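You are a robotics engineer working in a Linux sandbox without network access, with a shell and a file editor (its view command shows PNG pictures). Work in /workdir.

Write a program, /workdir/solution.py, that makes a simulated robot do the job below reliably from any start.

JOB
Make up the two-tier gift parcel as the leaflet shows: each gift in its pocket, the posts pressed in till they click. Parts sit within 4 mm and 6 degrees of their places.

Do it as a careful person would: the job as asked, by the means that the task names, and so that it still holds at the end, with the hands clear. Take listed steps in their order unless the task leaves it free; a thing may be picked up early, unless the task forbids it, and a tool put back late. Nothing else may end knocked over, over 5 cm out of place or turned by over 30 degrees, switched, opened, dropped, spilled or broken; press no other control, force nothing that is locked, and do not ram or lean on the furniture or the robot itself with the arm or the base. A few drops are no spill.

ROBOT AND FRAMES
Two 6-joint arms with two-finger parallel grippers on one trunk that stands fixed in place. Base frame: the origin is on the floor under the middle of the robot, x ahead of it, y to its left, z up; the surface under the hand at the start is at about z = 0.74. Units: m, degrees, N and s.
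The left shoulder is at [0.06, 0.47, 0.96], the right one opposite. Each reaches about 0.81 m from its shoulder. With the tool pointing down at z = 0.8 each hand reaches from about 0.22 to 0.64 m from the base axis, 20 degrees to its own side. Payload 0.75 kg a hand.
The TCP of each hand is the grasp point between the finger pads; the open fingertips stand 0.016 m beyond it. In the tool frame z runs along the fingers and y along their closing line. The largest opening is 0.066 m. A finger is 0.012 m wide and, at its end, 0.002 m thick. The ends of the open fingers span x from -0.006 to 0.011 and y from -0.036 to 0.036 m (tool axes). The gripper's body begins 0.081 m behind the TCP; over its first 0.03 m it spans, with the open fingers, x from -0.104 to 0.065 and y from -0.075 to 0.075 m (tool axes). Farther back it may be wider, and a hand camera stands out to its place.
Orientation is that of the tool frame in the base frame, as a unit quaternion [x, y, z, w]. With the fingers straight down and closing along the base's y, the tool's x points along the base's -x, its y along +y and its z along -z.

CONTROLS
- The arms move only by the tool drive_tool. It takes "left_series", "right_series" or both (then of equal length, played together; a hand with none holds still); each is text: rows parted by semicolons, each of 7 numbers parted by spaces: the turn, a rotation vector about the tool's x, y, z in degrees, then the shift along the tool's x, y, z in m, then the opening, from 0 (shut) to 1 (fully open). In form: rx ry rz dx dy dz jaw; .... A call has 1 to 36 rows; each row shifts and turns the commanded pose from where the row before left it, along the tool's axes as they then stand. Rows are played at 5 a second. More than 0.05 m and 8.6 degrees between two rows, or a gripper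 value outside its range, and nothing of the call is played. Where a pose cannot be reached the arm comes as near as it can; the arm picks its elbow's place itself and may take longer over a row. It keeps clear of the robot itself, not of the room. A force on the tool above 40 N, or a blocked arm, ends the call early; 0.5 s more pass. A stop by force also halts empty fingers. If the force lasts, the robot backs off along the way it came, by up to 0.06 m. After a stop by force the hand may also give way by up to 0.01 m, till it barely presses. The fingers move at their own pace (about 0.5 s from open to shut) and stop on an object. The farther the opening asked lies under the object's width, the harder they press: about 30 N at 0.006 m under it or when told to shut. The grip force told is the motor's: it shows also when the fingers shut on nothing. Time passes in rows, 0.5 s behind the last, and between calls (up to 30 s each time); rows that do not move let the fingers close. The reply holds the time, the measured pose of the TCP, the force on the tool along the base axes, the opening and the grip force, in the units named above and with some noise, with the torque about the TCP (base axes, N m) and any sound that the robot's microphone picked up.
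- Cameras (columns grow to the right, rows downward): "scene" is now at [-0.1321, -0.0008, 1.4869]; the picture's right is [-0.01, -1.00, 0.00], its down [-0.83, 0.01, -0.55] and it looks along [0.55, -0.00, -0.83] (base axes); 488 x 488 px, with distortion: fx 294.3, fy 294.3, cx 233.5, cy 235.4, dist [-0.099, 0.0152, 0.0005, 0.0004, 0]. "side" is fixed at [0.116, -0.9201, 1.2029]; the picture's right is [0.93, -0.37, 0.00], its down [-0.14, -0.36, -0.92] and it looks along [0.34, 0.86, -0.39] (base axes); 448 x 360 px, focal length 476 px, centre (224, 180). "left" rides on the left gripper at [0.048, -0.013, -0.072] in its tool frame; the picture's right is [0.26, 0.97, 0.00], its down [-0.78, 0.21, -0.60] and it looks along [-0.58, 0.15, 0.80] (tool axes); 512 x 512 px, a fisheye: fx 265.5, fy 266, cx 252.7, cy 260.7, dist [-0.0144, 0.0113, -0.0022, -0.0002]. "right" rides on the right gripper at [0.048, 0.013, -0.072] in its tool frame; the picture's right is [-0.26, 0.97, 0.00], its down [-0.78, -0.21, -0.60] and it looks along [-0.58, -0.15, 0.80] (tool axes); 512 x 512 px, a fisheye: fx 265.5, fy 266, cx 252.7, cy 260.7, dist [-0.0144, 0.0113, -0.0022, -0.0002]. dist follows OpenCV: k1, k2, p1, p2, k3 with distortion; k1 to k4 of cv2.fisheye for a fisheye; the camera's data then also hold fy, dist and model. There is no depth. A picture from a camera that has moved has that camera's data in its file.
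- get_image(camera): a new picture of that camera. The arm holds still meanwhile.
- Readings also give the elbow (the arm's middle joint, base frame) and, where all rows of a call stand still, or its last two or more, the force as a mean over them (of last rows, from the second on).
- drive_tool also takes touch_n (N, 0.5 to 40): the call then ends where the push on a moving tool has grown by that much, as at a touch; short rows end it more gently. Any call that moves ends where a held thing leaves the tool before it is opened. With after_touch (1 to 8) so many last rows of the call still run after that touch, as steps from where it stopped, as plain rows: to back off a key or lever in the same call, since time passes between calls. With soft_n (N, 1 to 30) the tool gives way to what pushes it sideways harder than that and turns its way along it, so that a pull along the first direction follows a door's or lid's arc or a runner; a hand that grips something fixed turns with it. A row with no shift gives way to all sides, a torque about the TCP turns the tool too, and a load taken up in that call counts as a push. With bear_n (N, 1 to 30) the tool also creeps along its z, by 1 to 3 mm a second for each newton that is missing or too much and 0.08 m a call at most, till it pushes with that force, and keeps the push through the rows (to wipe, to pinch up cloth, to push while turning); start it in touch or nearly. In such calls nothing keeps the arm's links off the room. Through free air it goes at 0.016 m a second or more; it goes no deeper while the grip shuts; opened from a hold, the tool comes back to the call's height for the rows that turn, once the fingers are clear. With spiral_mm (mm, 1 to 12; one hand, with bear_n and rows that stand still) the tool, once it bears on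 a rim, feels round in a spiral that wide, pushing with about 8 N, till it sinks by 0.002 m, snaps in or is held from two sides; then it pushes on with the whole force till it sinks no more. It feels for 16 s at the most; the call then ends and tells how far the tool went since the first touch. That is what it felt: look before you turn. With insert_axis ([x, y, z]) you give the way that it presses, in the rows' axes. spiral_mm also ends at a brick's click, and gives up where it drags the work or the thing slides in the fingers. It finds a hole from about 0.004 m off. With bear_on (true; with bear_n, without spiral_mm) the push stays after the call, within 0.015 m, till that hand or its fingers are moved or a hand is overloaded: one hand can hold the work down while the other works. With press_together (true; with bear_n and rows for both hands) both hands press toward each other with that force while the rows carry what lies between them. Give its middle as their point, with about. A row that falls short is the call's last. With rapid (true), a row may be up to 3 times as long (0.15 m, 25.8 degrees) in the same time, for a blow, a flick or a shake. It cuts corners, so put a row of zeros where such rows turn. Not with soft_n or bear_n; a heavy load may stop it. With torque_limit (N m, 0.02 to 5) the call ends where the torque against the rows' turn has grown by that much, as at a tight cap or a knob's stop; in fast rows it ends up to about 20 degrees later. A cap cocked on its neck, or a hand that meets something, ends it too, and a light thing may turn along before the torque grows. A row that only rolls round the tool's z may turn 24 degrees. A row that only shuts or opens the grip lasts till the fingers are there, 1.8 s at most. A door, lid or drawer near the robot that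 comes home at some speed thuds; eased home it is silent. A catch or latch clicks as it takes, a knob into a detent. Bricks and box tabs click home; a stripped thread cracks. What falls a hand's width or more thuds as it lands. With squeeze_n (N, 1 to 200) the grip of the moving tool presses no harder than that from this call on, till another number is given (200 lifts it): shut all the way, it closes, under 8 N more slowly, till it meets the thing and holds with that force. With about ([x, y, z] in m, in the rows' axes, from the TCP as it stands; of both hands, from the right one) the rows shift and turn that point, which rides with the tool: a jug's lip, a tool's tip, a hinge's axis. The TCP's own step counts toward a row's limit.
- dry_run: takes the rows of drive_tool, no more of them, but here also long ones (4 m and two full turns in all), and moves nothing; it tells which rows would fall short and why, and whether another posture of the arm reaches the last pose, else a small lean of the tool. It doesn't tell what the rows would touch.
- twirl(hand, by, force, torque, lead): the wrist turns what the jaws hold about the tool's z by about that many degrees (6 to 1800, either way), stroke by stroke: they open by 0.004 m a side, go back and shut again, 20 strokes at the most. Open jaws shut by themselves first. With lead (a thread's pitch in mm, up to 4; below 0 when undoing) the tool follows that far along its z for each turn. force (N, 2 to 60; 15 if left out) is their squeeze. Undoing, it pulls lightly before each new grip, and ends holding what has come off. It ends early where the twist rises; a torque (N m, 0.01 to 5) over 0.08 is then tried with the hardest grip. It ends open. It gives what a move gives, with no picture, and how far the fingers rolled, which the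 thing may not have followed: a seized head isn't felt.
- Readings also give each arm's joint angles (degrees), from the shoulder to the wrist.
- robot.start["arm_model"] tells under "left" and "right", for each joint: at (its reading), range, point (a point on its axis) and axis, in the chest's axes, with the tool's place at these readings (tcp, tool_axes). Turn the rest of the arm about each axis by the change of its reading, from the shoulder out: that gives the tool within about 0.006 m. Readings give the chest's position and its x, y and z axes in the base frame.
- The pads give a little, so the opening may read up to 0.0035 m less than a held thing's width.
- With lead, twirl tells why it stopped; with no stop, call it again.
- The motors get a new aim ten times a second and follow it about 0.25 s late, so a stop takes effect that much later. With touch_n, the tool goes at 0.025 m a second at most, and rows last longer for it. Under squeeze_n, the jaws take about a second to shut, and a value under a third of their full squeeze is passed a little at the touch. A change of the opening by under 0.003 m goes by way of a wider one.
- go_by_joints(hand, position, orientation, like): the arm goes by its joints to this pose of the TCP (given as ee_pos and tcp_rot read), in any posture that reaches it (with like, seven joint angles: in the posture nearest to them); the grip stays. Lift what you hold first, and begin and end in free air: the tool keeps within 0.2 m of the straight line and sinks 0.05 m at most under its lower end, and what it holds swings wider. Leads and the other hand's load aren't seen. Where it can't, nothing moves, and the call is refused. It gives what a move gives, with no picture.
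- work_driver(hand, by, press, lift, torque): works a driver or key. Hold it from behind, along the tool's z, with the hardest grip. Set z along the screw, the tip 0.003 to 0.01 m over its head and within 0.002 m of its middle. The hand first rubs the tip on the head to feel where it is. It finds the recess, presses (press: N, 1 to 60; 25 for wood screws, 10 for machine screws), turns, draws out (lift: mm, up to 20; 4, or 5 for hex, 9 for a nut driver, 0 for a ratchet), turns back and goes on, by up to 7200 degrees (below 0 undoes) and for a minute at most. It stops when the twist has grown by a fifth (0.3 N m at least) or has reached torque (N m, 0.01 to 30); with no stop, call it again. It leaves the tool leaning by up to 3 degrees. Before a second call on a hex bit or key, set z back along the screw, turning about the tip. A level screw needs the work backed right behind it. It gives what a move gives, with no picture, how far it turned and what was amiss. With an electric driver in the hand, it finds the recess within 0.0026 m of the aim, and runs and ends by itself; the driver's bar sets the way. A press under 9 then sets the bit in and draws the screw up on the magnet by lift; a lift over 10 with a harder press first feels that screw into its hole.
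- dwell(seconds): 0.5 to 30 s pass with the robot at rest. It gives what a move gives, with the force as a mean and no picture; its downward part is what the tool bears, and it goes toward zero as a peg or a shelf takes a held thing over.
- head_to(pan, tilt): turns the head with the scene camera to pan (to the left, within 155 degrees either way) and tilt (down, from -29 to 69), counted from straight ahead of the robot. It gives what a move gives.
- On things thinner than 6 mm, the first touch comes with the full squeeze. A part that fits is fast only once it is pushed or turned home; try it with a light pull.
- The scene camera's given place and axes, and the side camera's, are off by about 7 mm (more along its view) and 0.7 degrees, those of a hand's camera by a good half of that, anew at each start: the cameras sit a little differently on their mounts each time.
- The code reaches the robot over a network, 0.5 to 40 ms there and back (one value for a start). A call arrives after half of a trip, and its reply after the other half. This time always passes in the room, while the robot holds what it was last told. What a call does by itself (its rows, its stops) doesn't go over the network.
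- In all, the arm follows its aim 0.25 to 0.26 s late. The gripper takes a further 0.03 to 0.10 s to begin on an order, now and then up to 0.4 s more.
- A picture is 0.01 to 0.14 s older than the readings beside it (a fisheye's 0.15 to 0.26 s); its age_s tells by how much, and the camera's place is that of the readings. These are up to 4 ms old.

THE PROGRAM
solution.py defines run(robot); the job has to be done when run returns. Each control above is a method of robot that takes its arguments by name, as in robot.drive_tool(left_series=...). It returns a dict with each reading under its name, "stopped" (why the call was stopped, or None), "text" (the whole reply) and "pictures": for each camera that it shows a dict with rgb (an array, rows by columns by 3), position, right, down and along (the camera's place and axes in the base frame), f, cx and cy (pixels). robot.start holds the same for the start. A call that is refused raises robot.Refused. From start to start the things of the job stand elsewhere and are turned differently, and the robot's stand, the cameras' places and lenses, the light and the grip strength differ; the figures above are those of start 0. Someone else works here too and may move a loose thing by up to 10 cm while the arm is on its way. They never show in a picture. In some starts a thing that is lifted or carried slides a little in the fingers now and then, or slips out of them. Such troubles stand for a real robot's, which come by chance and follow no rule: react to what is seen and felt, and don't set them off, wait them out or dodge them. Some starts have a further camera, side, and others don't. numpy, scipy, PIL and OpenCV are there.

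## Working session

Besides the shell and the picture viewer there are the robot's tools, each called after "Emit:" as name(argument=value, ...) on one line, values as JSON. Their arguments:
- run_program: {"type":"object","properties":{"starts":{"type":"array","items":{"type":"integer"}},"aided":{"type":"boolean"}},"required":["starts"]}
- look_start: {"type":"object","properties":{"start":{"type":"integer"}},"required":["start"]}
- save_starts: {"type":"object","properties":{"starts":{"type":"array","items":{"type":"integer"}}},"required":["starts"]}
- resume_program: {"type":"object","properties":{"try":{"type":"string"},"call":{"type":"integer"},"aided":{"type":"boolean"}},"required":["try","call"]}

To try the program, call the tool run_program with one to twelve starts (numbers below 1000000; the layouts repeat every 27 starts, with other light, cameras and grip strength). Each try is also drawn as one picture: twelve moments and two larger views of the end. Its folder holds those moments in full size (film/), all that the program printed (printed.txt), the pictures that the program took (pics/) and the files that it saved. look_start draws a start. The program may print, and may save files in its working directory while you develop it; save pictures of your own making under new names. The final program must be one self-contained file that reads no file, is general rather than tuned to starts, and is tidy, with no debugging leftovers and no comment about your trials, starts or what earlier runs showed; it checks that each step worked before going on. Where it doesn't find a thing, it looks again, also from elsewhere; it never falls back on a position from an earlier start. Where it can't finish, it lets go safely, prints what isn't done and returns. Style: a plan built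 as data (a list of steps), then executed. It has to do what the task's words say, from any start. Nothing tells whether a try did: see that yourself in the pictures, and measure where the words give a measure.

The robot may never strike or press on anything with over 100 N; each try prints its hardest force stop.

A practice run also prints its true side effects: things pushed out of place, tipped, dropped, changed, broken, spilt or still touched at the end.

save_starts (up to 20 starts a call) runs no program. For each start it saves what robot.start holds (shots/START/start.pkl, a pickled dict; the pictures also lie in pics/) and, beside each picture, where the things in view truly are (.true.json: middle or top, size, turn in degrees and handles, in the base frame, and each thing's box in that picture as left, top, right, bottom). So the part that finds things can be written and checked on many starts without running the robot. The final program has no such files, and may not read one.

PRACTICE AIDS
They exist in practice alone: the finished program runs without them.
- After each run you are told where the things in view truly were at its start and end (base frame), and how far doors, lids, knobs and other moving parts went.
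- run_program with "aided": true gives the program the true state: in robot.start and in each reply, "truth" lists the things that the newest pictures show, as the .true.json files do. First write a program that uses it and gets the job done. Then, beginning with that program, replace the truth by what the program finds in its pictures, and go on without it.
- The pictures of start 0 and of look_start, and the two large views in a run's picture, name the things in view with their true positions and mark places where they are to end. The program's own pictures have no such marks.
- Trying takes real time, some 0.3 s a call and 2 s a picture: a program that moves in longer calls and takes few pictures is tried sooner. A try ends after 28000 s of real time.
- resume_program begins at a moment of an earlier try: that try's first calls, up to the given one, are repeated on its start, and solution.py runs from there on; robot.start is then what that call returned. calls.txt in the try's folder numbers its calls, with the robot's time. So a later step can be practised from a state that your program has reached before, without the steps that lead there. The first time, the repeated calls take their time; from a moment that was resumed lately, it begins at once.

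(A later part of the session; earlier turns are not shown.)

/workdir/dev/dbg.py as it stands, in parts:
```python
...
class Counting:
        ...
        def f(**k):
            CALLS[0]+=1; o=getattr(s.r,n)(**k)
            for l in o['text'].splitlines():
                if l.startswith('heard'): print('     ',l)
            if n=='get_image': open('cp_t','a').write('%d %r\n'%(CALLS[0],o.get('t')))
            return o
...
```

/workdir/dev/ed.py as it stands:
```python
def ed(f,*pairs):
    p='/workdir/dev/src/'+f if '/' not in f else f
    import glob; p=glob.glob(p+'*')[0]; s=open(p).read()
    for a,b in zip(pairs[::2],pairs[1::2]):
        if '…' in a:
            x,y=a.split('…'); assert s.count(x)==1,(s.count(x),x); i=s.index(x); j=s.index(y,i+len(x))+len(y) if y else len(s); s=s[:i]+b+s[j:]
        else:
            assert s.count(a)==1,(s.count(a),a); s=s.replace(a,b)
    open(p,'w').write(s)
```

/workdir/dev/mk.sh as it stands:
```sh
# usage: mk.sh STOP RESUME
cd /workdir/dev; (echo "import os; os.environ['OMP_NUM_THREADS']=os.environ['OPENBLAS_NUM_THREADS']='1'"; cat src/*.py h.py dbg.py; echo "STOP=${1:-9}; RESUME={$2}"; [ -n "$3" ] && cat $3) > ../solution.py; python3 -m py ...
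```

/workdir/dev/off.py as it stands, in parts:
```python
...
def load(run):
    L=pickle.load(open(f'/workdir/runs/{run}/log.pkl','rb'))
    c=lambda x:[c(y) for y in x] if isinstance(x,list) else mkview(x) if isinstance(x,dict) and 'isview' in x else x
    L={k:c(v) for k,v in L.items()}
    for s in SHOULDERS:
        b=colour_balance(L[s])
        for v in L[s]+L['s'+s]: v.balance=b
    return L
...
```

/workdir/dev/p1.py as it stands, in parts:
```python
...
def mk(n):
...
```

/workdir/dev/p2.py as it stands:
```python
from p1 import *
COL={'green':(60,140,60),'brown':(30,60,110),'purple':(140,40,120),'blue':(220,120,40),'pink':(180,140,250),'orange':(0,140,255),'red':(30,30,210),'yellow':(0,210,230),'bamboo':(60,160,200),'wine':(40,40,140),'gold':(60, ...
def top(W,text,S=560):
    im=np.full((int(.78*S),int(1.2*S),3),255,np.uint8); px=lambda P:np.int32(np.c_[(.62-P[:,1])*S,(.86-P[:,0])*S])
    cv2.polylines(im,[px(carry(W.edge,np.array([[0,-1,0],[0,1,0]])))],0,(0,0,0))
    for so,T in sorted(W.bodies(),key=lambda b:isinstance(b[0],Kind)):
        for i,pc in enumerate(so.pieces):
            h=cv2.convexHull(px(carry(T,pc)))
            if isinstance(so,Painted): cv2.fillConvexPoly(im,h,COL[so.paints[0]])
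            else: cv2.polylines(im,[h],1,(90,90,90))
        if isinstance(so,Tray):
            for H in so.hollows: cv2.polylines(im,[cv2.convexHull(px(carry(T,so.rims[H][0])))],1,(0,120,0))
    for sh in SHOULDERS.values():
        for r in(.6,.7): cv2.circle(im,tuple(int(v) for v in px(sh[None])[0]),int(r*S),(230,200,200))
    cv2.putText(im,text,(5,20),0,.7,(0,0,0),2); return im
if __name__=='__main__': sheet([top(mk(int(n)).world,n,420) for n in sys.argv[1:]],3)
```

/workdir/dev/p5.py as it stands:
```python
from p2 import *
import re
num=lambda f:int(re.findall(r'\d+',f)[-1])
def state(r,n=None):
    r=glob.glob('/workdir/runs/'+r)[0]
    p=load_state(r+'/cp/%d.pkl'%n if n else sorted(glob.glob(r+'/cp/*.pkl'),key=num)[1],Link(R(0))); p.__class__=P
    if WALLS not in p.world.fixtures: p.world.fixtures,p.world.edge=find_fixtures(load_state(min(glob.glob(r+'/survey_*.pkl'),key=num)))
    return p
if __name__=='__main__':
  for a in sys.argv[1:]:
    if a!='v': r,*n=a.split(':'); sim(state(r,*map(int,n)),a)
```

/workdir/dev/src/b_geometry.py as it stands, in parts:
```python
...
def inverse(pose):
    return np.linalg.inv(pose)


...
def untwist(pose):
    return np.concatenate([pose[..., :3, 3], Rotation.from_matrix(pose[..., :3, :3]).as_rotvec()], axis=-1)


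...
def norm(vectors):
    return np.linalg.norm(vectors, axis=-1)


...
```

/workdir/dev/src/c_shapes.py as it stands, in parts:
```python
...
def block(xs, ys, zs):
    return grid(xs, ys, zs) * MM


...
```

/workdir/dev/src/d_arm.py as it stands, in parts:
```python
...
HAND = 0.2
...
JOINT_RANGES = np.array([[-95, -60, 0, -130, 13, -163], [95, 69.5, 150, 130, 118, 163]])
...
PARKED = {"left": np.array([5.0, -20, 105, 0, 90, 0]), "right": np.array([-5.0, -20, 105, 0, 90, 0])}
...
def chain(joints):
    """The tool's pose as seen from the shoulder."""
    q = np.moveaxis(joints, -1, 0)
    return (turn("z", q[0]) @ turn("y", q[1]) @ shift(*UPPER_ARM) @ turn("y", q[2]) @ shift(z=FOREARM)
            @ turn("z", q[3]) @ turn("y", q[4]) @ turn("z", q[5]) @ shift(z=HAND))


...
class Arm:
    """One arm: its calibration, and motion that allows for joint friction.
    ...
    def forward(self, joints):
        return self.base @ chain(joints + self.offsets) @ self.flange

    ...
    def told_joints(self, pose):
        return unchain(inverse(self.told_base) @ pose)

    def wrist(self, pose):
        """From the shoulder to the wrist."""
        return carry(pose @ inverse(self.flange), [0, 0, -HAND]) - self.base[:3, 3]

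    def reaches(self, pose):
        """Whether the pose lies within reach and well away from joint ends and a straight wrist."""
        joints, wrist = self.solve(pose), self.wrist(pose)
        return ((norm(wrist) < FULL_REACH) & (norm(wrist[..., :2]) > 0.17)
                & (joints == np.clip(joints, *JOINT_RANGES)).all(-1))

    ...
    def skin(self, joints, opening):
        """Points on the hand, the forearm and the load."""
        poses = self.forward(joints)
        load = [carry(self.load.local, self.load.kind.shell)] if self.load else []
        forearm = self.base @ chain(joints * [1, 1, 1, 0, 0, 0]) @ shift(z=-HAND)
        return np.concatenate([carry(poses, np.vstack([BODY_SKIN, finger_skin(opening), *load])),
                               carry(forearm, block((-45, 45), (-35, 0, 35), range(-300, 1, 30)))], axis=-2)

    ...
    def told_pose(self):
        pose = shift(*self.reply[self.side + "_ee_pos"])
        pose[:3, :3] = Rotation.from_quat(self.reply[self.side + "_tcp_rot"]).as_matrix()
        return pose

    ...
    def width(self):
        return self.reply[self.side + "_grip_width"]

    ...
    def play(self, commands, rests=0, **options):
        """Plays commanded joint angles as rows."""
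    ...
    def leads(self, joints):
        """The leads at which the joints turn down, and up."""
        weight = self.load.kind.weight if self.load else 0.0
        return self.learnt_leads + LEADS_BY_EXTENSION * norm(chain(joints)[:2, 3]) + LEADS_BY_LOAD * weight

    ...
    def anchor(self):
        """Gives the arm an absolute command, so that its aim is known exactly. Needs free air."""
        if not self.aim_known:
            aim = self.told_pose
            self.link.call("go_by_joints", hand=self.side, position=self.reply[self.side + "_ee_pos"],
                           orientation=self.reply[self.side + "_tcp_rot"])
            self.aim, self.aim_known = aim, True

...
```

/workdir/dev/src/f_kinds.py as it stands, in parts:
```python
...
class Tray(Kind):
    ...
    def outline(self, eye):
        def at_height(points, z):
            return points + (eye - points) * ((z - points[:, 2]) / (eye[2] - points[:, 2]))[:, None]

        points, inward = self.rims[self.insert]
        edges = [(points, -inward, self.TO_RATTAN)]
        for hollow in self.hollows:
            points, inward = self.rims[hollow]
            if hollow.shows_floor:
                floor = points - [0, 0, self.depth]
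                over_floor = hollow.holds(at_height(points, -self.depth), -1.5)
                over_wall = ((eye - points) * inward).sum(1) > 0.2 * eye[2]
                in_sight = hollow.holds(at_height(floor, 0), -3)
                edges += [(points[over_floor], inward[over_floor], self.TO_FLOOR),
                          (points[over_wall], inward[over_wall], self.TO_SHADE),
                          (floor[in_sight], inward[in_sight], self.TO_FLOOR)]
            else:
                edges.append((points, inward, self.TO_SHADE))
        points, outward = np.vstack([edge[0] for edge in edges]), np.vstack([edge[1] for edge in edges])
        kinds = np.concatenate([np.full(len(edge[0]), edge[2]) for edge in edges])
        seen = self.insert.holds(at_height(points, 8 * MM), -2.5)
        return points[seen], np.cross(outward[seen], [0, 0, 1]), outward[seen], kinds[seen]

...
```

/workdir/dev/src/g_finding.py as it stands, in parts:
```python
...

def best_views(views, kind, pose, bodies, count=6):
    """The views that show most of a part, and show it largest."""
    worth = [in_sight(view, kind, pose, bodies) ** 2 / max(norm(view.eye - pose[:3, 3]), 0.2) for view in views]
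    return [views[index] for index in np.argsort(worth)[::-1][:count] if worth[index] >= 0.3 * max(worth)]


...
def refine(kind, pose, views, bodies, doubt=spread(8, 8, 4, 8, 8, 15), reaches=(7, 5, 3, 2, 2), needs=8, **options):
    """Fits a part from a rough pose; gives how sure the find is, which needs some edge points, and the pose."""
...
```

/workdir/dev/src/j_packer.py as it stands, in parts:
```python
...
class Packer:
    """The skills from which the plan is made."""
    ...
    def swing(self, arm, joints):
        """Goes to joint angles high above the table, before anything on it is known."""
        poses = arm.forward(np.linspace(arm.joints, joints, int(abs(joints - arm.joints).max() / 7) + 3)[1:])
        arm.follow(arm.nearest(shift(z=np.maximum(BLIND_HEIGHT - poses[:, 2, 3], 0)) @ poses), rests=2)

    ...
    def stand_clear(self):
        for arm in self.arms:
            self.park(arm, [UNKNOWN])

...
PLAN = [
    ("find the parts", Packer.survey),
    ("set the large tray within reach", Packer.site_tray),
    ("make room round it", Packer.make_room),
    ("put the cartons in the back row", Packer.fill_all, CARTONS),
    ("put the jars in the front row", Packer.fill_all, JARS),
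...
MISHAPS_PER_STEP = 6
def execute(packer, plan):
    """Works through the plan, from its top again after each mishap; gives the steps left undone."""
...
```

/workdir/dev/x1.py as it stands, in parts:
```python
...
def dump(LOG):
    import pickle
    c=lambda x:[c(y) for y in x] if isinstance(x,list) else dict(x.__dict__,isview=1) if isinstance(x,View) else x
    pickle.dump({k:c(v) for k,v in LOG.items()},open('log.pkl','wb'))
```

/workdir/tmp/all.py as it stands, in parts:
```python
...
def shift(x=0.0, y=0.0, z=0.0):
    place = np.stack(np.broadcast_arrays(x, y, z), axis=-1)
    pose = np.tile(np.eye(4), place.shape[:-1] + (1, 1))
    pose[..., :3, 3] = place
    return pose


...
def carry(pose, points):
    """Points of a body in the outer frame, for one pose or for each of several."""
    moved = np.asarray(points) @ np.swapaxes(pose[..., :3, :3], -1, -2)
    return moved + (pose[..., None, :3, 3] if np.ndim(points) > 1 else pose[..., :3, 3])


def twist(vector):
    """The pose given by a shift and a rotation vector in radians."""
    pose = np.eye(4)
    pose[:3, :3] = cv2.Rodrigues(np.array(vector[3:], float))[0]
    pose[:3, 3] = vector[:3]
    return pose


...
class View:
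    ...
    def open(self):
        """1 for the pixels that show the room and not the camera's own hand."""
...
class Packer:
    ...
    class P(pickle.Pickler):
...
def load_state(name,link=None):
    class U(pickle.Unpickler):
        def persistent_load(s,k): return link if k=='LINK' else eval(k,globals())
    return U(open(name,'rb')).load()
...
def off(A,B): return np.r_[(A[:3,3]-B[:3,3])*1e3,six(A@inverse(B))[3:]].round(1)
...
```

```bash
cd /workdir/dev; cat > e1.py <<'EOF'
from ed import ed
ed('j_','np.zeros((1, 0, 3))','np.zeros((len(across), 0, 3))')
ed('d_','def play(self, commands, rests=0, **options):','def play(self, commands, rests=0):',
'"_series": series}, **options)','"_series": series})','if options or self.reply["stopped"]','if self.reply["stopped"]',
'''                if not options:
                    raise''','''                raise''')
EOF
python3 e1.py; cat p1.py; cat > fk.py <<'EOF'
# whole plan on a stand-in robot (no vision): fk.py LAYOUT | RUN:CP ...
from p5 import *
import off,io,traceback
G=off.__dict__
class Fake:
    Refused=KeyError
    def __init__(s,p):
        s.p=p; s.q={a.side:a.told_joints(a.aim) for a in p.arms}; s.aim={a.side:a.aim for a in p.arms}; s.w={k:.066 for k in s.q}; s.held=0; s.goal=None; s.n=0; s.cmds=[]
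    def reply(s):
        r=dict(text='heard: snap' if s.goal is not None else '',stopped=None); s.n+=1
        for a in s.p.arms:
            T=a.told_base@chain(s.q[a.side]); F=20*bool(a.load and s.goal is not None and (a.forward(s.q[a.side])@a.load.local)[2,3]<s.goal[2,3])
            r.update({a.side+'_ee_pos':T[:3,3],a.side+'_tcp_rot':Rotation.from_matrix(T[:3,:3]).as_quat(),a.side+'_grip_width':s.w[a.side],a.side+'_force':[0,0,F]})
        return r
    def drive_tool(s,**k):
        (n,rows),=k.items(); side=n[:-7]; a=s.p.arms[side=='right']
        for r in rows.split(';'):
            r=np.array(r.split(),float); s.aim[side]=s.aim[side]@twist(np.r_[r[3:6],np.radians(r[:3])]); c=a.told_joints(s.aim[side]); lo,hi=a.leads(s.q[side]); s.q[side]=np.clip(s.q[side],c-hi,c-lo); s.w[side]=max(r[6]*.066,s.held); s.cmds.append(c)
        return s.reply()
    def go_by_joints(s,hand,**k): s.aim[hand]=s.p.arms[hand=='right'].told_pose; return s.reply()
def stub(kind,pose,*a,**k): return .6,pose
stub.loose=0; refine.note=(); G['track']=stub; G['best_views']=lambda v,*a:v; G['in_sight']=lambda *a:1
class Q(Packer):
    def look(s,arm): return None
    def survey(s): s.stand_clear()
    def pick(s,m): s.link.robot.held=m.grasp.width-.0015; Packer.pick(s,m)
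_land=Arm.land
def land(s,goal,*a,**k):
    s.link.robot.goal=goal; r=_land(s,goal,*a,**k); s.link.robot.goal=None; return r
Arm.land=land
if __name__=='__main__':
  for n in sys.argv[1:]:
    p=mk(int(n)) if n.isdigit() else state(n.split(':')[0],*map(int,n.split(':')[1:])); p.__class__=Q; f=Fake(p); p.link.robot=f; p.link.reply=f.reply(); t=time.time(); o=io.StringIO()
    with contextlib.redirect_stdout(o):
        try: u=execute(p,PLAN)
        except Exception: u=traceback.format_exc()[-700:]
    open('/workdir/tmp/fk.txt','w').write(o.getvalue()); C=np.array(f.cmds)
    print(n,'calls',f.n,'%.0fs'%(time.time()-t),C.min(0).round(),C.max(0).round(),[l for l in o.getvalue().splitlines() if 'Could' in l or 'ASTRAY' in l][:4],u if isinstance(u,str) else [w[0] for w in u[:1]],flush=True)
EOF
timeout 500 python3 fk.py 042_start134:1136 042_start123:789 3; sh mk.sh 99 "123:('042',789),134:('042',1136)"
```

```text
from off import *
import off as O
sys.path.insert(0,'/workdir/tmp'); import truth
class R:
    Refused=KeyError
    def __init__(s,n): s.start=pickle.load(open(f'/workdir/shots/{n}/start.pkl','rb'))
LOG=[]
class P(Packer):
    def set_down(s,m): m.part.pose=m.way[-1]
    def insert(s,m,seat): m.part.pose=m.way[-1]; m.part.attach(s.world.tray(seat.tray),seat)
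    def inspect(s,*a): pass
    def pick(s,m): m.part.pose=m.way[-1]; raise StopIteration
def tm(m,tag):
    T=[m.part.pose@m.grasp.pose,m.way[-1]@m.grasp.pose]
    if tag=='site': LOG.append('site(%.0f %.0f %.0f c%.1f b%d %s t%.0f)'%(*m.way[-1][:2,3]*1e3,heading(m.way[-1][:3,0]),m.cost,len(m.blockers),m.arm.side[0],180-lean(T[0])))
    elif m.cost>4.6 or tag=='aside' or 'v' in sys.argv: LOG.append('%s%s:%s%.1f[%.0f,%.0f]%s'%('-'*(tag=='aside'),m.part.kind.name[:3],m.arm.side[0].upper(),m.cost,*(180-lean(t) for t in T),'b'*len(m.blockers)))
O.trace_move=tm
def mk(n):
    p=P(R(n)); W=p.world; T=truth.load(n); a=[t for t in T if 'arch' in t['name']][0]
    B=shift(*a['centre'][:2],.748)@turn('z',a['yaw']+90)@shift(-.12); bx,by=round(B[0,3]+.12,2)-.12,round(B[1,3]*20)/20
    W.fixtures={GIFT_BOARD:shift(bx,by+.604,.748),PARTS_BOARD:B,HOLDERS:B,LEAFLET:shift(bx+.227,by+.29,.74),WALLS:shift(bx,by+.302,.74)}; W.edge=shift(bx-.2,0,.74)
    sw=[BLUE,PINK,ORANGE,PINK,BLUE]
    for t in T:
        n_=t['name']; k=sw.pop() if 'sweet' in n_ else next((k for w,k in(('large',LARGE_TRAY),('small rattan',SMALL_TRAY),('tea',TEA),('coffee',COFFEE),('date',DATES),('jam',JAM),('honey',HONEY),('sign',SIGN),('arch',ARCH)) if w in n_),None)
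        if not k: continue
        X=tpose(t)
        if t['tilt']>30: X=X@turn('x',t['tilt'])
        if isinstance(k,Tray) or k is ARCH: X[2,3]=k.foot+(.74 if k is LARGE_TRAY else .748)
        W.parts.append(Part(k,X))
    W.parts+=[Part(POST,B@POST.resting(UPRIGHT,q)) for q in HOLDER_PLACES[POST]]
    return p
def sim(p,n):
    LOG.clear(); t0=time.time()
    for w,skill,*args in PLAN[1:]:
        try: skill.__name__ in("inspect","stand_clear") or skill(p,*args)
        except StopIteration: pass
        except Trouble as e: LOG.append('!!!'+str(e))
    print(n,'%.0fs'%(time.time()-t0),*LOG,flush=True)
if __name__=='__main__':
  for n in [int(a) for a in sys.argv[1:] if a!='v']: sim(mk(n),n)
042_start134:1136 calls 15 3s [-70. -25.  32. -36.  43. -76.] [ 54.  46. 148.  22. 103.  97.] [] Traceback (most recent call last):
  File "/workdir/dev/fk.py", line 35, in <module>
    try: u=execute(p,PLAN)
           ~~~~~~~^^^^^^^^
  File "/workdir/tmp/all.py", line 2187, in execute
    skill(packer, *arguments)
    ~~~~~^^^^^^^^^^^^^^^^^^^^
  File "/workdir/tmp/all.py", line 1871, in survey
    fixtures, edge = find_fixtures(views)
                     ~~~~~~~~~~~~~^^^^^^^
  File "/workdir/tmp/all.py", line 1050, in find_fixtures
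    colours = mosaic(views, TABLE + BOARD)
  File "/workdir/tmp/all.py", line 1041, in mosaic
    pixels = view.project(points)
             ^^^^^^^^^^^^
AttributeError: 'NoneType' object has no attribute 'project'

042_start123:789 calls 15 3s [-66. -22.  32. -17.  40. -67.] [ 50.  51. 141.  25.  90.   3.] [] Traceback (most recent call last):
  File "/workdir/dev/fk.py", line 35, in <module>
    try: u=execute(p,PLAN)
           ~~~~~~~^^^^^^^^
  File "/workdir/tmp/all.py", line 2187, in execute
    skill(packer, *arguments)
    ~~~~~^^^^^^^^^^^^^^^^^^^^
  File "/workdir/tmp/all.py", line 1871, in survey
    fixtures, edge = find_fixtures(views)
                     ~~~~~~~~~~~~~^^^^^^^
  File "/workdir/tmp/all.py", line 1050, in find_fixtures
    colours = mosaic(views, TABLE + BOARD)
  File "/workdir/tmp/all.py", line 1041, in mosaic
    pixels = view.project(points)
             ^^^^^^^^^^^^
AttributeError: 'NoneType' object has no attribute 'project'

3 calls 15 3s [-59. -24.  39.  -0.  32. -50.] [ 60.  49. 147.   1.  98.  60.] [] Traceback (most recent call last):
  File "/workdir/dev/fk.py", line 35, in <module>
    try: u=execute(p,PLAN)
           ~~~~~~~^^^^^^^^
  File "/workdir/tmp/all.py", line 2187, in execute
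    skill(packer, *arguments)
    ~~~~~^^^^^^^^^^^^^^^^^^^^
  File "/workdir/tmp/all.py", line 1871, in survey
    fixtures, edge = find_fixtures(views)
                     ~~~~~~~~~~~~~^^^^^^^
  File "/workdir/tmp/all.py", line 1050, in find_fixtures
    colours = mosaic(views, TABLE + BOARD)
  File "/workdir/tmp/all.py", line 1041, in mosaic
    pixels = view.project(points)
             ^^^^^^^^^^^^
AttributeError: 'NoneType' object has no attribute 'project'
```

```bash
cd /workdir/dev; sed -i "s/u=execute(p,PLAN)/u=execute(p,[('s',Q.survey)]+PLAN[1:])/; s/format_exc()\[-700:\]/format_exc()[-450:]/" fk.py; timeout 500 python3 fk.py 042_start134:1136 042_start123:789 3
```

```text
042_start134:1136 calls 186 17s [ -71.  -22.   27.  -60.   27. -142.] [ 68.  61. 127.  78. 118. 142.] [] []
042_start123:789 calls 41 4s [ -87.  -22.   27.  -20.   47. -101.] [ 62.  44. 105.  45. 109.  54.] [] []
3 calls 510 35s [-84. -22.  26. -69.  20. -89.] [ 75.  64. 144.  34. 112. 158.] [] []
```

Emit:
resume_program(try="042_start123", call=789, aided=true)

```text
start 123: the program ran to its end; ended at 1375 s after 63 calls; force stops 0; side effects: none; picture: runs/045_start123/film.png
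truly, at the start (base frame, m): large rattan tray middle [0.486, -0.106, 0.756], turned -88.0 degrees; tea carton middle [0.5, 0.288, 0.786], turned -148.0 degrees; coffee carton middle [0.611, 0.175, 0.786], turned 86.0 degrees; date carton middle [0.335, -0.062, 0.778], turned 146.0 degrees; small jam jar middle [0.485, 0.372, 0.768], turned 92.0 degrees; small honey jar middle [0.63, 0.281, 0.776], turned 108.0 degrees; small jam jar middle [0.595, 0.098, 0.776], turned -23.0 degrees; small honey jar middle [0.34, 0.216, 0.776], turned -96.0 degrees; small rattan tray middle [0.383, -0.404, 0.764], turned -90.0 degrees; sweet carton middle [0.356, 0.099, 0.775], turned -56.0 degrees; sweet carton middle [0.682, 0.166, 0.767], turned 99.0 degrees; sweet carton middle [0.393, 0.285, 0.775], turned 167.0 degrees; sweet carton middle [0.392, 0.377, 0.767], turned -145.0 degrees; sweet carton middle [0.694, 0.402, 0.767], turned 177.0 degrees; greeting sign middle [0.504, -0.499, 0.771], turned -90.0 degrees; rattan arch middle [0.598, -0.403, 0.8], turned -90.0 degrees
truly, at the end (base frame, m): large rattan tray middle [0.39, -0.082, 0.756], turned -90.0 degrees; tea carton middle [0.426, -0.016, 0.784], turned 90.0 degrees; coffee carton middle [0.425, -0.083, 0.784], turned 90.0 degrees; date carton middle [0.425, -0.149, 0.784], turned -90.0 degrees; small jam jar middle [0.344, 0.008, 0.774], turned 64.0 degrees; small honey jar middle [0.34, -0.173, 0.774], turned 9.0 degrees; small jam jar middle [0.341, -0.112, 0.774], turned -38.0 degrees; small honey jar middle [0.343, -0.052, 0.774], turned -101.0 degrees; small rattan tray middle [0.425, -0.083, 0.86], turned -90.0 degrees; sweet carton middle [0.438, -0.159, 0.877], turned 180.0 degrees; sweet carton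 middle [0.437, -0.045, 0.877], turned 2.0 degrees; sweet carton middle [0.437, -0.084, 0.877], turned -90.0 degrees; sweet carton middle [0.438, -0.121, 0.877], turned -89.0 degrees; sweet carton middle [0.437, -0.007, 0.877], turned 91.0 degrees; greeting sign middle [0.395, -0.083, 0.873], turned 90.0 degrees; rattan arch middle [0.425, -0.084, 0.902], turned -89.0 degrees
```

```bash
cd /workdir/dev; python3 q.py 045 | head -30; grep -h TEXT ../runs/045*/out.txt; grep -rh "out of reach" ../runs/*/printed.txt ../runs/*/out.txt | cut -c1-300 | sort | uniq -c | sort -rn | head -5
```

```text
## 045_start123 |801arc:R[2,0] 1.4 CP 852 end t 1375.0 cpu 10 01:23:41
      1 r 28.1 cmd [ 0.33 -0.36  0.82] err [484.8  93.7 123.6] [ 18.1  -75.98  35.35] dq [ -13.17   62.31 -109.04   66.52  -12.99  -99.99] F [-7.2, -0.7, 2.9] w 0.066 0.2 None ['right hand out of reach, approached as far as the arm can: row 2 (row 2: joint 2 at its end (1 is at the shoulder); short by 0.019
      1 r 25.2 cmd [ 0.48 -0.36  0.9 ] err [310.6 106.5 182.8] [ 17.56 -76.03  37.17] dq None F [-2.8, 0.7, 2.0] w 0.066 0.1 None ['right hand out of reach, approached as far as the arm can: row 4 (row 4: the arm is stretched; short by 0.011 m and 1.0 degrees)']
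      1 r 20.8 cmd [ 0.4  -0.03  0.82] err [260.6  57.  123.6] [ 18.03 -75.73  36.2 ] dq [ -12.57   15.08  -22.33 -167.2   -62.15  107.93] F [-10.5, -3.4, 1.9] w 0.066 0.1 None ['right hand out of reach, approached as far as the arm can: row 1 (row 1: the arm is stretched; short by 0.022 m and 3.0 degrees)'
      1 r 19.9 cmd [ 0.45 -0.03  0.88] err [208.9  56.2  55.4] [  7.18 -71.49  35.01] dq [  -8.76   19.43  -18.73 -175.79  -59.19  116.69] F [-2.5, -1.9, 0.0] w 0.066 0.1 None ['right hand out of reach, approached as far as the arm can: row 1 (row 1: the arm is stretched; short by 0.026 m and 4.0 degrees)']
      1 r 19.2 cmd [ 0.5  -0.1   0.95] err [158.8 126.5 -14.5] [ -9.96 -64.81  35.45] dq [  -0.38   35.16  -36.36 -178.56  -42.41  119.34] F [7.7, 5.3, -1.0] w 0.066 0.1 None ['right hand out of reach, approached as far as the arm can: row 1 (row 1: the arm is stretched; short by 0.017 m and 6.0 degrees)']
```

```bash
cd /workdir/dev; cat > x7.py <<'EOF'
def exp(p):
    for a in p.arms: a.anchor(); p.swing(a,PARKED[a.side])
    a=p.arms[0]; rng=np.random.default_rng(0); out=[]
    def ask(q):
        q0=a.told_joints(a.aim); Q=np.linspace(q0,q,13); P=a.told_base@chain(Q); S=untwist(inverse(P[:-1])@P[1:])
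        try: t=p.link.robot.dry_run(left_series=';'.join(' '.join('%.4f'%v for v in (*np.degrees(s[3:]),*s[:3],1)) for s in S))['text']
        except p.link.robot.Refused as e: t='REFUSED '+str(e)
        return t
    for q in ([-66.07,25.68,127.1,78.13,38.18,44.77],[-66.08,20.29,127.24,71.58,39.18,53.1]): print(ask(np.array(q)))
    for phase in range(2):
        n=0
        while n<(450,150)[phase]:
            q=rng.uniform(*JOINT_RANGES); T=a.forward(q)
            if q[2]<12 or not(a.reaches(T) and T[2,2]<-.35 and .75<T[2,3]<1.1 and T[0,3]>.2) or (phase and norm((T-p.arms[1].pose)[:3,3])>.3): continue
            n+=1; out.append((phase,q,p.arms[1].joints,ask(q)))
        p.swing(p.arms[1],np.array([46.76,39.6,41.71,0,98.11,-45.18]))
    pickle.dump(out,open('dry.pkl','wb'))
PLAN[:]=[('exp',exp)]; MISHAPS_PER_STEP=.1
EOF
sh mk.sh 99 "" x7.py; grep -n "def untwist" -A8 src/b_geometry.py; grep -n "def twist" -A8 src/b_geometry.py
```

```text
39:def untwist(pose):
40-    return np.concatenate([pose[..., :3, 3], Rotation.from_matrix(pose[..., :3, :3]).as_rotvec()], axis=-1)
41-
42-
43-def between(start, goal, count):
44-    """Poses in even steps from the start to the goal."""
45-    change = untwist(inverse(start) @ goal)
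46-    return np.array([start @ twist(change * step / count) for step in range(1, count + 1)])
47-
31:def twist(vector):
32-    """The pose given by a shift and a rotation vector in radians."""
33-    pose = np.eye(4)
34-    pose[:3, :3] = cv2.Rodrigues(np.array(vector[3:], float))[0]
35-    pose[:3, 3] = vector[:3]
36-    return pose
37-
38-
39-def untwist(pose):
```

Emit:
run_program(starts=[134], aided=true)

```text
start 134: the program ran to its end; ended at 20 s after 608 calls; force stops 0; side effects: none; picture: runs/046_start134/film.png
truly, at the start (base frame, m): large rattan tray middle [0.481, -0.085, 0.756], turned -96.0 degrees; tea carton middle [0.653, 0.311, 0.757], turned -71.0 degrees; coffee carton middle [0.315, -0.063, 0.778], turned -39.0 degrees; date carton middle [0.651, 0.18, 0.778], turned -11.0 degrees; small jam jar middle [0.542, 0.199, 0.776], turned -43.0 degrees; small honey jar middle [0.29, 0.356, 0.772], turned -64.0 degrees; small jam jar middle [0.392, 0.293, 0.776], turned -90.0 degrees; small honey jar middle [0.44, 0.411, 0.768], turned 41.0 degrees; small rattan tray middle [0.35, -0.465, 0.764], turned 83.0 degrees; sweet carton middle [0.426, 0.142, 0.775], turned 24.0 degrees; sweet carton middle [0.473, 0.237, 0.775], turned 150.0 degrees; sweet carton middle [0.489, 0.372, 0.754], turned 176.0 degrees; sweet carton middle [0.285, 0.088, 0.775], turned 136.0 degrees; sweet carton middle [0.321, 0.16, 0.775], turned 177.0 degrees; greeting sign middle [0.461, -0.494, 0.771], turned -89.0 degrees; rattan arch middle [0.554, -0.397, 0.8], turned -89.0 degrees
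truly, at the end (base frame, m): large rattan tray middle [0.481, -0.085, 0.756], turned -96.0 degrees; tea carton middle [0.653, 0.311, 0.757], turned -71.0 degrees; coffee carton middle [0.315, -0.063, 0.778], turned -39.0 degrees; date carton middle [0.651, 0.18, 0.778], turned -11.0 degrees; small jam jar middle [0.542, 0.199, 0.776], turned -43.0 degrees; small honey jar middle [0.29, 0.356, 0.772], turned -64.0 degrees; small jam jar middle [0.392, 0.293, 0.776], turned -90.0 degrees; small honey jar middle [0.44, 0.411, 0.768], turned 41.0 degrees; small rattan tray middle [0.35, -0.465, 0.764], turned 83.0 degrees; sweet carton middle [0.426, 0.142, 0.775], turned 24.0 degrees; sweet carton middle [0.473, 0.237, 0.775], turned 150.0 degrees; sweet carton middle [0.489, 0.372, 0.754], turned 176.0 degrees; sweet carton middle [0.285, 0.088, 0.775], turned 136.0 degrees; sweet carton middle [0.321, 0.16, 0.775], turned 177.0 degrees; greeting sign middle [0.461, -0.494, 0.771], turned -89.0 degrees; rattan arch middle [0.554, -0.397, 0.8], turned -89.0 degrees
```

```bash
cd /workdir/runs/046*; cut -c1-400 out.txt | head; python3 -c "
import pickle,re,collections
D=pickle.load(open('dry.pkl','rb'))
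for k,v in collections.Counter((d[0],re.sub(r'[-\d.]+','#',d[3].split('\n')[0])[:230]) for d in D).most_common(14): print(v,k)"
```

```text
== CP 0 exp t 0.0 cpu 2 01:26:33
left hand would fall short: row 12 (row 12: the arm would meet the robot's body; short by 0.032 m and 10.0 degrees; no clear posture reaches the last pose from here; it does with the tool turned by [-16.0, 21.0, -13.0] degrees about the base axes)
left hand would fall short: row 12 (row 12: the arm would meet the robot's body; short by 0.018 m and 6.0 degrees; no clear posture reaches the last pose from here; it does with the tool turned by [-8.0, 11.0, -7.0] degrees about the base axes)
== CP 608 end t 19.7 cpu 5 01:28:03
438 (0, 'every row is in reach')
135 (1, 'every row is in reach')
5 (0, "left hand would fall short: row # (row #: the arm would meet the robot's body; short by # m and # degrees; no clear posture reaches the last pose from here)")
5 (1, 'left hand would fall short: row #, #, # (row #: the arm would meet the other arm; short by # m and # degrees; another posture of the arm reaches the last pose)')
4 (0, "left hand would fall short: row # (row #: the arm would meet the robot's body; short by # m and # degrees; no clear posture reaches the last pose from here; it does with the tool turned by [#, #, #] degrees about the base axes)")
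2 (0, "left hand would fall short: row #, # (row #: the arm would meet the robot's body; short by # m and # degrees; no clear posture reaches the last pose from here)")
2 (1, 'left hand would fall short: row #, #, #, # (row #: the arm would meet the other arm; short by # m and # degrees; another posture of the arm reaches the last pose)')
2 (1, 'left hand would fall short: row #, # (row #: the arm would meet the other arm; short by # m and # degrees; another posture of the arm reaches the last pose)')
2 (1, "left hand would fall short: row # (row #: the arm would meet the robot's body; short by # m and # degrees; no clear posture reaches the last pose from here; it does with the tool turned by [#, #, #] degrees about the base axes)")
1 (0, "left hand would fall short: row #, # (row #: the arm would meet the robot's body; short by # m and # degrees; no clear posture reaches the last pose from here; it does with the tool turned by [#, #, #] degrees about the base axes)")
1 (1, "left hand would fall short: row # (row #: the arm would meet the robot's body; short by # m and # degrees; no clear posture reaches the last pose from here)")
1 (1, "left hand would fall short: row #, # (row #: the arm would meet the robot's body; short by # m and # degrees; no clear posture reaches the last pose from here)")
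1 (1, 'left hand would fall short: row # (row #: the arm would meet the other arm; short by # m and # degrees; no clear posture reaches the last pose from here; it does with the tool turned by [#, #, #] degrees about the base axes)')
1 (1, 'left hand would fall short: row #, # (row #: the arm would meet the other arm; short by # m and # degrees; no clear posture reaches the last pose from here; it does with the tool turned by [#, #, #] degrees about the base axes)')
```

```bash
cd /workdir/dev; cat > t1.py <<'EOF'
from p5 import *
D=pickle.load(open(glob.glob('/workdir/runs/046*')[0]+'/dry.pkl','rb')); p=mk(0); a,b=p.arms
def spine(a,q):
    T=a.forward(q); F=a.base@chain(q*[1,1,1,0,0,0])@shift(z=-HAND)
    return np.r_[carry(F,block([0],[0],range(-300,1,10))),carry(T,block([0],[0],range(-200,-70,10)))]
R=[];S=[]
for ph,q,o,t in D:
    T=a.forward(q); w=a.wrist(T)+a.shoulder; m=re.search(r'short by (\S+)',t); sk=a.skin(q,.066)
    if 'other' not in t: R.append((norm(w[:2]),*w,norm(sk[:,:2]).min(),*sk[norm(sk[:,:2]).argmin()],float(m[1]) if m else 0))
    if ph and 'body' not in t:
        Q=np.linspace(PARKED['left'],q,13); d=np.array([norm(spine(a,x)[:,None]-spine(b,o)) for x in Q]); k=np.unravel_index(d.argmin(),d.shape)
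        S.append((d.min(),*k,cKDTree(b.skin(o,.066)).query(a.skin(Q,.066))[0].min(),float(m[1]) if m else 0))
np.set_printoptions(precision=3); R=np.array(sorted(R)); print(R[:36]); print(R[36:][R[36:,-1]>0]); print(np.array(sorted(S))[:30])
EOF
python3 t1.py; sed -n 60,108p src/c_shapes.py
```

```text
[[ 0.071  0.058 -0.041  0.87   0.011  0.008 -0.007  0.89   0.021]
 [ 0.082  0.044 -0.069  0.878  0.012  0.011  0.005  0.983  0.043]
 [ 0.101  0.09   0.047  1.103  0.039  0.037  0.011  1.101  0.   ]
 [ 0.114  0.105 -0.046  1.155  0.052  0.05  -0.014  1.165  0.   ]
 [ 0.116  0.095  0.067  1.16   0.065  0.042  0.05   1.191  0.   ]
 [ 0.119  0.119 -0.     0.973  0.057  0.056  0.005  0.979  0.   ]
 [ 0.137  0.095  0.099  1.146  0.062  0.055  0.03   1.045  0.   ]
 [ 0.139  0.137 -0.023  1.092  0.076  0.075 -0.013  1.081  0.   ]
 [ 0.141  0.136  0.036  1.075  0.09   0.08   0.043  1.103  0.   ]
 [ 0.145  0.118  0.084  0.905  0.092  0.059  0.071  0.923  0.041]
 [ 0.15   0.139 -0.058  1.069  0.089  0.078 -0.042  1.078  0.   ]
 [ 0.151  0.137 -0.063  1.191  0.088  0.081 -0.034  1.197  0.   ]
 [ 0.157  0.153  0.034  1.015  0.098  0.094  0.027  1.033  0.   ]
 [ 0.16   0.12   0.106  1.035  0.109  0.061  0.09   1.054  0.   ]
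 [ 0.163  0.14  -0.084  1.033  0.091  0.09   0.016  1.106  0.   ]
 [ 0.168  0.146  0.083  1.121  0.113  0.087  0.071  1.142  0.   ]
 [ 0.169  0.097  0.138  0.991  0.114  0.047  0.104  1.009  0.   ]
 [ 0.17   0.139 -0.098  1.132  0.089  0.089  0.008  1.071  0.   ]
 [ 0.171  0.158  0.067  1.181  0.112  0.102  0.046  1.159  0.   ]
 [ 0.173  0.157 -0.073  1.175  0.107  0.106  0.015  1.206  0.   ]
 [ 0.175  0.165 -0.059  1.014  0.112  0.103 -0.044  1.015  0.   ]
 [ 0.177  0.171  0.048  0.96   0.115  0.11   0.036  0.947  0.013]
 [ 0.178  0.172  0.043  1.001  0.103  0.101 -0.02   0.914  0.   ]
 [ 0.179  0.158 -0.083  0.939  0.107  0.103  0.027  1.042  0.024]
 [ 0.182  0.123  0.134  1.007  0.131  0.118  0.056  0.904  0.   ]
 [ 0.182  0.177 -0.044  1.114  0.12   0.118 -0.019  1.121  0.   ]
 [ 0.189  0.16  -0.102  1.028  0.105  0.104  0.015  1.002  0.   ]
 [ 0.192  0.124  0.147  1.18   0.119  0.076  0.092  1.074  0.   ]
 [ 0.196  0.097  0.171  1.19   0.124  0.104  0.068  1.108  0.   ]
 [ 0.201  0.199 -0.024  1.104  0.137  0.136 -0.017  0.993  0.   ]
 [ 0.201  0.173 -0.102  0.969  0.087  0.082 -0.03   0.859  0.034]
 [ 0.205  0.128  0.16   1.034  0.157  0.074  0.139  1.058  0.   ]
 [ 0.21   0.201 -0.058  0.959  0.145  0.138  0.044  1.065  0.   ]
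 [ 0.21   0.105  0.182  1.161  0.158  0.051  0.15   1.172  0.   ]
 [ 0.212  0.177  0.117  1.055  0.133  0.131  0.021  0.982  0.   ]
 [ 0.212  0.212  0.016  1.021  0.152  0.152  0.007  1.002  0.   ]]
[[0.219 0.123 0.181 0.875 0.157 0.094 0.126 0.884 0.038]
 [0.235 0.224 0.07  0.943 0.136 0.135 0.015 0.825 0.035]
 [0.257 0.093 0.239 0.894 0.194 0.068 0.181 0.901 0.024]
 [0.281 0.166 0.227 0.938 0.211 0.134 0.163 0.831 0.022]
 [0.286 0.166 0.233 0.963 0.223 0.134 0.179 0.973 0.026]
 [0.293 0.16  0.245 0.941 0.233 0.134 0.191 0.961 0.033]
 [0.314 0.309 0.06  0.881 0.213 0.18  0.114 0.801 0.016]
 [0.372 0.284 0.239 0.917 0.211 0.165 0.131 0.771 0.027]
 [0.558 0.275 0.485 0.911 0.365 0.212 0.297 0.822 0.025]
 [0.682 0.196 0.653 0.961 0.53  0.135 0.512 1.225 0.015]]
[[ 0.072 12.    43.    39.     0.001  0.042]
 [ 0.075 10.    40.    43.     0.     0.027]
 [ 0.08  10.    41.    43.     0.001  0.017]
 [ 0.085 11.    31.    43.     0.001  0.046]
 [ 0.085 12.    43.    40.     0.001  0.   ]
 [ 0.088 11.    30.    43.     0.001  0.022]
 [ 0.089 12.    30.    43.     0.001  0.051]
 [ 0.09  12.    30.    43.     0.002  0.021]
 [ 0.1   11.    30.    43.     0.001  0.   ]
 [ 0.1   10.    43.    43.     0.     0.054]
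 [ 0.105 11.    43.    37.     0.001  0.063]
 [ 0.107 11.    42.    43.     0.001  0.059]
 [ 0.108 10.    43.    43.     0.001  0.   ]
 [ 0.109 11.    43.    41.     0.001  0.   ]
 [ 0.109 11.    41.    43.     0.001  0.023]
 [ 0.11  12.    43.    43.     0.001  0.   ]
 [ 0.11  12.    32.    43.     0.004  0.   ]
 [ 0.112 11.    43.    40.     0.     0.   ]
 [ 0.112 11.    43.    41.     0.002  0.   ]
 [ 0.118 11.    42.    43.     0.001  0.   ]
 [ 0.127 10.    30.    43.     0.003  0.   ]
 [ 0.128 12.    43.    43.     0.001  0.   ]
 [ 0.128 10.    35.    43.     0.003  0.   ]
 [ 0.128 10.    43.    38.     0.001  0.   ]
 [ 0.13  11.    43.    43.     0.001  0.   ]
 [ 0.132 12.    37.    43.     0.001  0.   ]
 [ 0.132 10.    39.    43.     0.002  0.   ]
 [ 0.133 12.    43.    43.     0.002  0.   ]
 [ 0.134 10.    39.    43.     0.003  0.   ]
 [ 0.135 10.    43.    43.     0.001  0.   ]]
        sight = points - eye
        nearest = np.clip(-(sight @ eye) / (norm(sight) ** 2 + 1e-12), 0, 1)
        hidden = norm(eye + nearest[:, None] * sight) < self.radius + 2 * margin
        if hidden.any():
            hidden[hidden] = np.any([pierces(planes, eye, points[hidden], margin) for planes in self.planes], axis=0)
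        return hidden

    def outline(self, eye):
        """Points on the silhouette, with tangents, outward directions and the piece of each."""
        sight = eye - self.points
        rim = np.flatnonzero((sight * self.one_side).sum(1) * (sight * self.other_side).sum(1) < 0)
        for index, planes in enumerate(self.planes):
            rim = rim[(self.piece[rim] == index) | ~pierces(planes, eye, self.points[rim], -0.1 * MM, beyond=9.0)]
        return self.points[rim], self.tangents[rim], (self.one_side + self.other_side)[rim], self.piece[rim]


def hidden(eye, points, bodies):
    """Which of the points lie behind bodies, which are pairs of a solid and its pose."""
    behind = np.zeros(len(points), bool)
    for solid, pose in bodies:
        back = inverse(pose)
        behind[~behind] = solid.hides(carry(back, eye), carry(back, points[~behind]), 2.2 * MM)
    return behind


def finger(side):
    """The tip and the root of a finger of the shut hand."""
    sections = [block(xs, side * np.array(ys), [z]) for xs, ys, z in (
        ((-1.5, 8), (0, 3.1), 15.6), ((-16, 16), (0, 19), -20), ((-30, 30), (0, 29), -47), ((-24, 24), (0, 29), -70))]
    return Solid(np.vstack(sections[:2]), np.vstack(sections[1:]))


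FINGERS = {side: finger(side) for side in (-1, 1)}
RAIL = Solid(block((-38, 25), (-78, 78), (-100, -68)), pitch=6 * MM)
HAND_BODY = Solid(*RAIL.pieces, block((-108, -38), (-25, 25), (-135, -85)), block((25, 68), (-34, 34), (-105, -58)),
                  drum(45, -245, -100, 12), pitch=8 * MM)
FINGER_SKIN, BODY_SKIN = FINGERS[1].surface(7 * MM), HAND_BODY.surface(16 * MM)
PAD_MIDDLE = 2.4 * MM


def fingers_at(tool, width):
    return [(solid, tool @ shift(y=side * width / 2)) for side, solid in FINGERS.items()]


def finger_skin(openings):
    """Points on both fingers, for one opening or for each of several."""
    half = FINGER_SKIN + np.multiply.outer(openings, [[0, 0.5, 0]])
    return np.concatenate([half, half * [1, -1, 1]], axis=-2)
```

```bash
cd /workdir/dev; sed -n '818,829p' ../runs/042_start123/calls.txt | tr '\n' ';'; echo; tail -22 ../runs/042_start126/calls.txt | tr '\n' ';'; grep -B3 "right arm fell" ../runs/042_start126/out.txt | cut -c1-120; cat > t1.py <<'EOF'
from p5 import *
D=pickle.load(open(glob.glob('/workdir/runs/046*')[0]+'/dry.pkl','rb')); p=mk(0); a,b=p.arms
D=[d for d in D if 'other' not in d[3]]; S=np.array([a.skin(d[1],.066) for d in D]); bad=np.array(['body' in d[3] for d in D]); np.set_printoptions(precision=3)
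for Z in np.arange(.84,1.0,.02):
    x=np.where((S[...,2]<Z)&(abs(S[...,1])<.62),S[...,0],1).min(1); print('%.2f'%Z,np.sort(x[bad])[-6:],np.sort(x[~bad])[:6])
for r,n in ('042_start123',146),('042_start126',199):
    V=[load_state('/workdir/runs/%s/shots/%03d.pkl'%(r,n+i))[0] for i in range(3)]; print([v.joints for v in V]); sk=a.skin(V[1].joints,.066); print(cKDTree(b.skin(V[2].joints,.066)).query(sk)[0].min(),sk.min(0),b.skin(V[2].joints,.066).min(0))
EOF
python3 t1.py
```

```text
818 1291.4 s drive_tool;819 1292.1 s drive_tool;820 1292.9 s drive_tool;821 1293.6 s drive_tool;822 1294.3 s drive_tool;823 1296.0 s drive_tool;824 1297.0 s drive_tool;825 1300.3 s drive_tool;826 1301.4 s drive_tool;827 1304.5 s drive_tool;828 1305.3 s go_by_joints;829 1310.5 s drive_tool;
565 1160.5 s get_image;566 1163.5 s drive_tool;567 1163.5 s get_image;568 1168.2 s drive_tool;569 1168.2 s get_image;570 1171.6 s drive_tool;571 1171.6 s get_image;572 1175.4 s drive_tool;573 1175.4 s get_image;574 1179.0 s drive_tool;575 1179.1 s get_image;576 1183.1 s drive_tool;577 1183.1 s get_image;578 1187.9 s drive_tool;579 1191.3 s drive_tool;580 1191.4 s get_image;581 1194.8 s drive_tool;582 1194.8 s get_image;583 1199.6 s drive_tool;584 1199.6 s get_image;585 1205.1 s drive_tool;586 1205.1 s get_image;     shot 199
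     shot 200
     shot 201
Could not put the jars in the front row: the right arm fell short.
0.84 [0.151 0.154 0.157 0.16  0.166 0.183] [0.158 0.169 0.176 0.177 0.186 0.188]
0.86 [0.135 0.151 0.152 0.157 0.159 0.166] [0.116 0.133 0.134 0.134 0.137 0.137]
0.88 [0.133 0.135 0.151 0.152 0.157 0.166] [0.097 0.111 0.111 0.115 0.119 0.121]
0.90 [0.13  0.133 0.135 0.152 0.157 0.166] [0.067 0.108 0.108 0.109 0.11  0.111]
0.92 [0.13  0.133 0.135 0.15  0.152 0.166] [0.066 0.101 0.104 0.106 0.108 0.108]
0.94 [0.122 0.13  0.133 0.135 0.152 0.166] [0.066 0.081 0.092 0.1   0.101 0.106]
0.96 [0.117 0.13  0.133 0.135 0.152 0.166] [0.058 0.066 0.067 0.092 0.1   0.101]
0.98 [0.112 0.13  0.133 0.135 0.152 0.166] [0.037 0.042 0.056 0.082 0.085 0.087]
1.00 [0.108 0.13  0.133 0.135 0.152 0.166] [0.019 0.037 0.054 0.056 0.078 0.085]
[array([-64.577,   7.828, 105.851,  31.195,  25.64 ,  10.628]), array([ -86.75 ,   19.854,   82.641,   44.979,   58.63 , -101.254]), array([ 47.21 ,  36.206,  53.914,  -0.65 ,  88.142, -40.822])]
0.1241811510367052 [ 0.022 -0.101  0.99 ] [ 0.188 -0.328  0.949]
[array([-46.754,  55.63 ,  29.177, -19.247, 106.35 , 133.329]), array([-30.973,  17.698, 114.233, -54.412,  53.327, 127.765]), array([ 81.16 ,  56.957,  50.96 , -43.49 ,  88.632, -67.397])]
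0.05449487849497846 [0.143 0.125 0.856] [ 0.067 -0.208  0.823]
```

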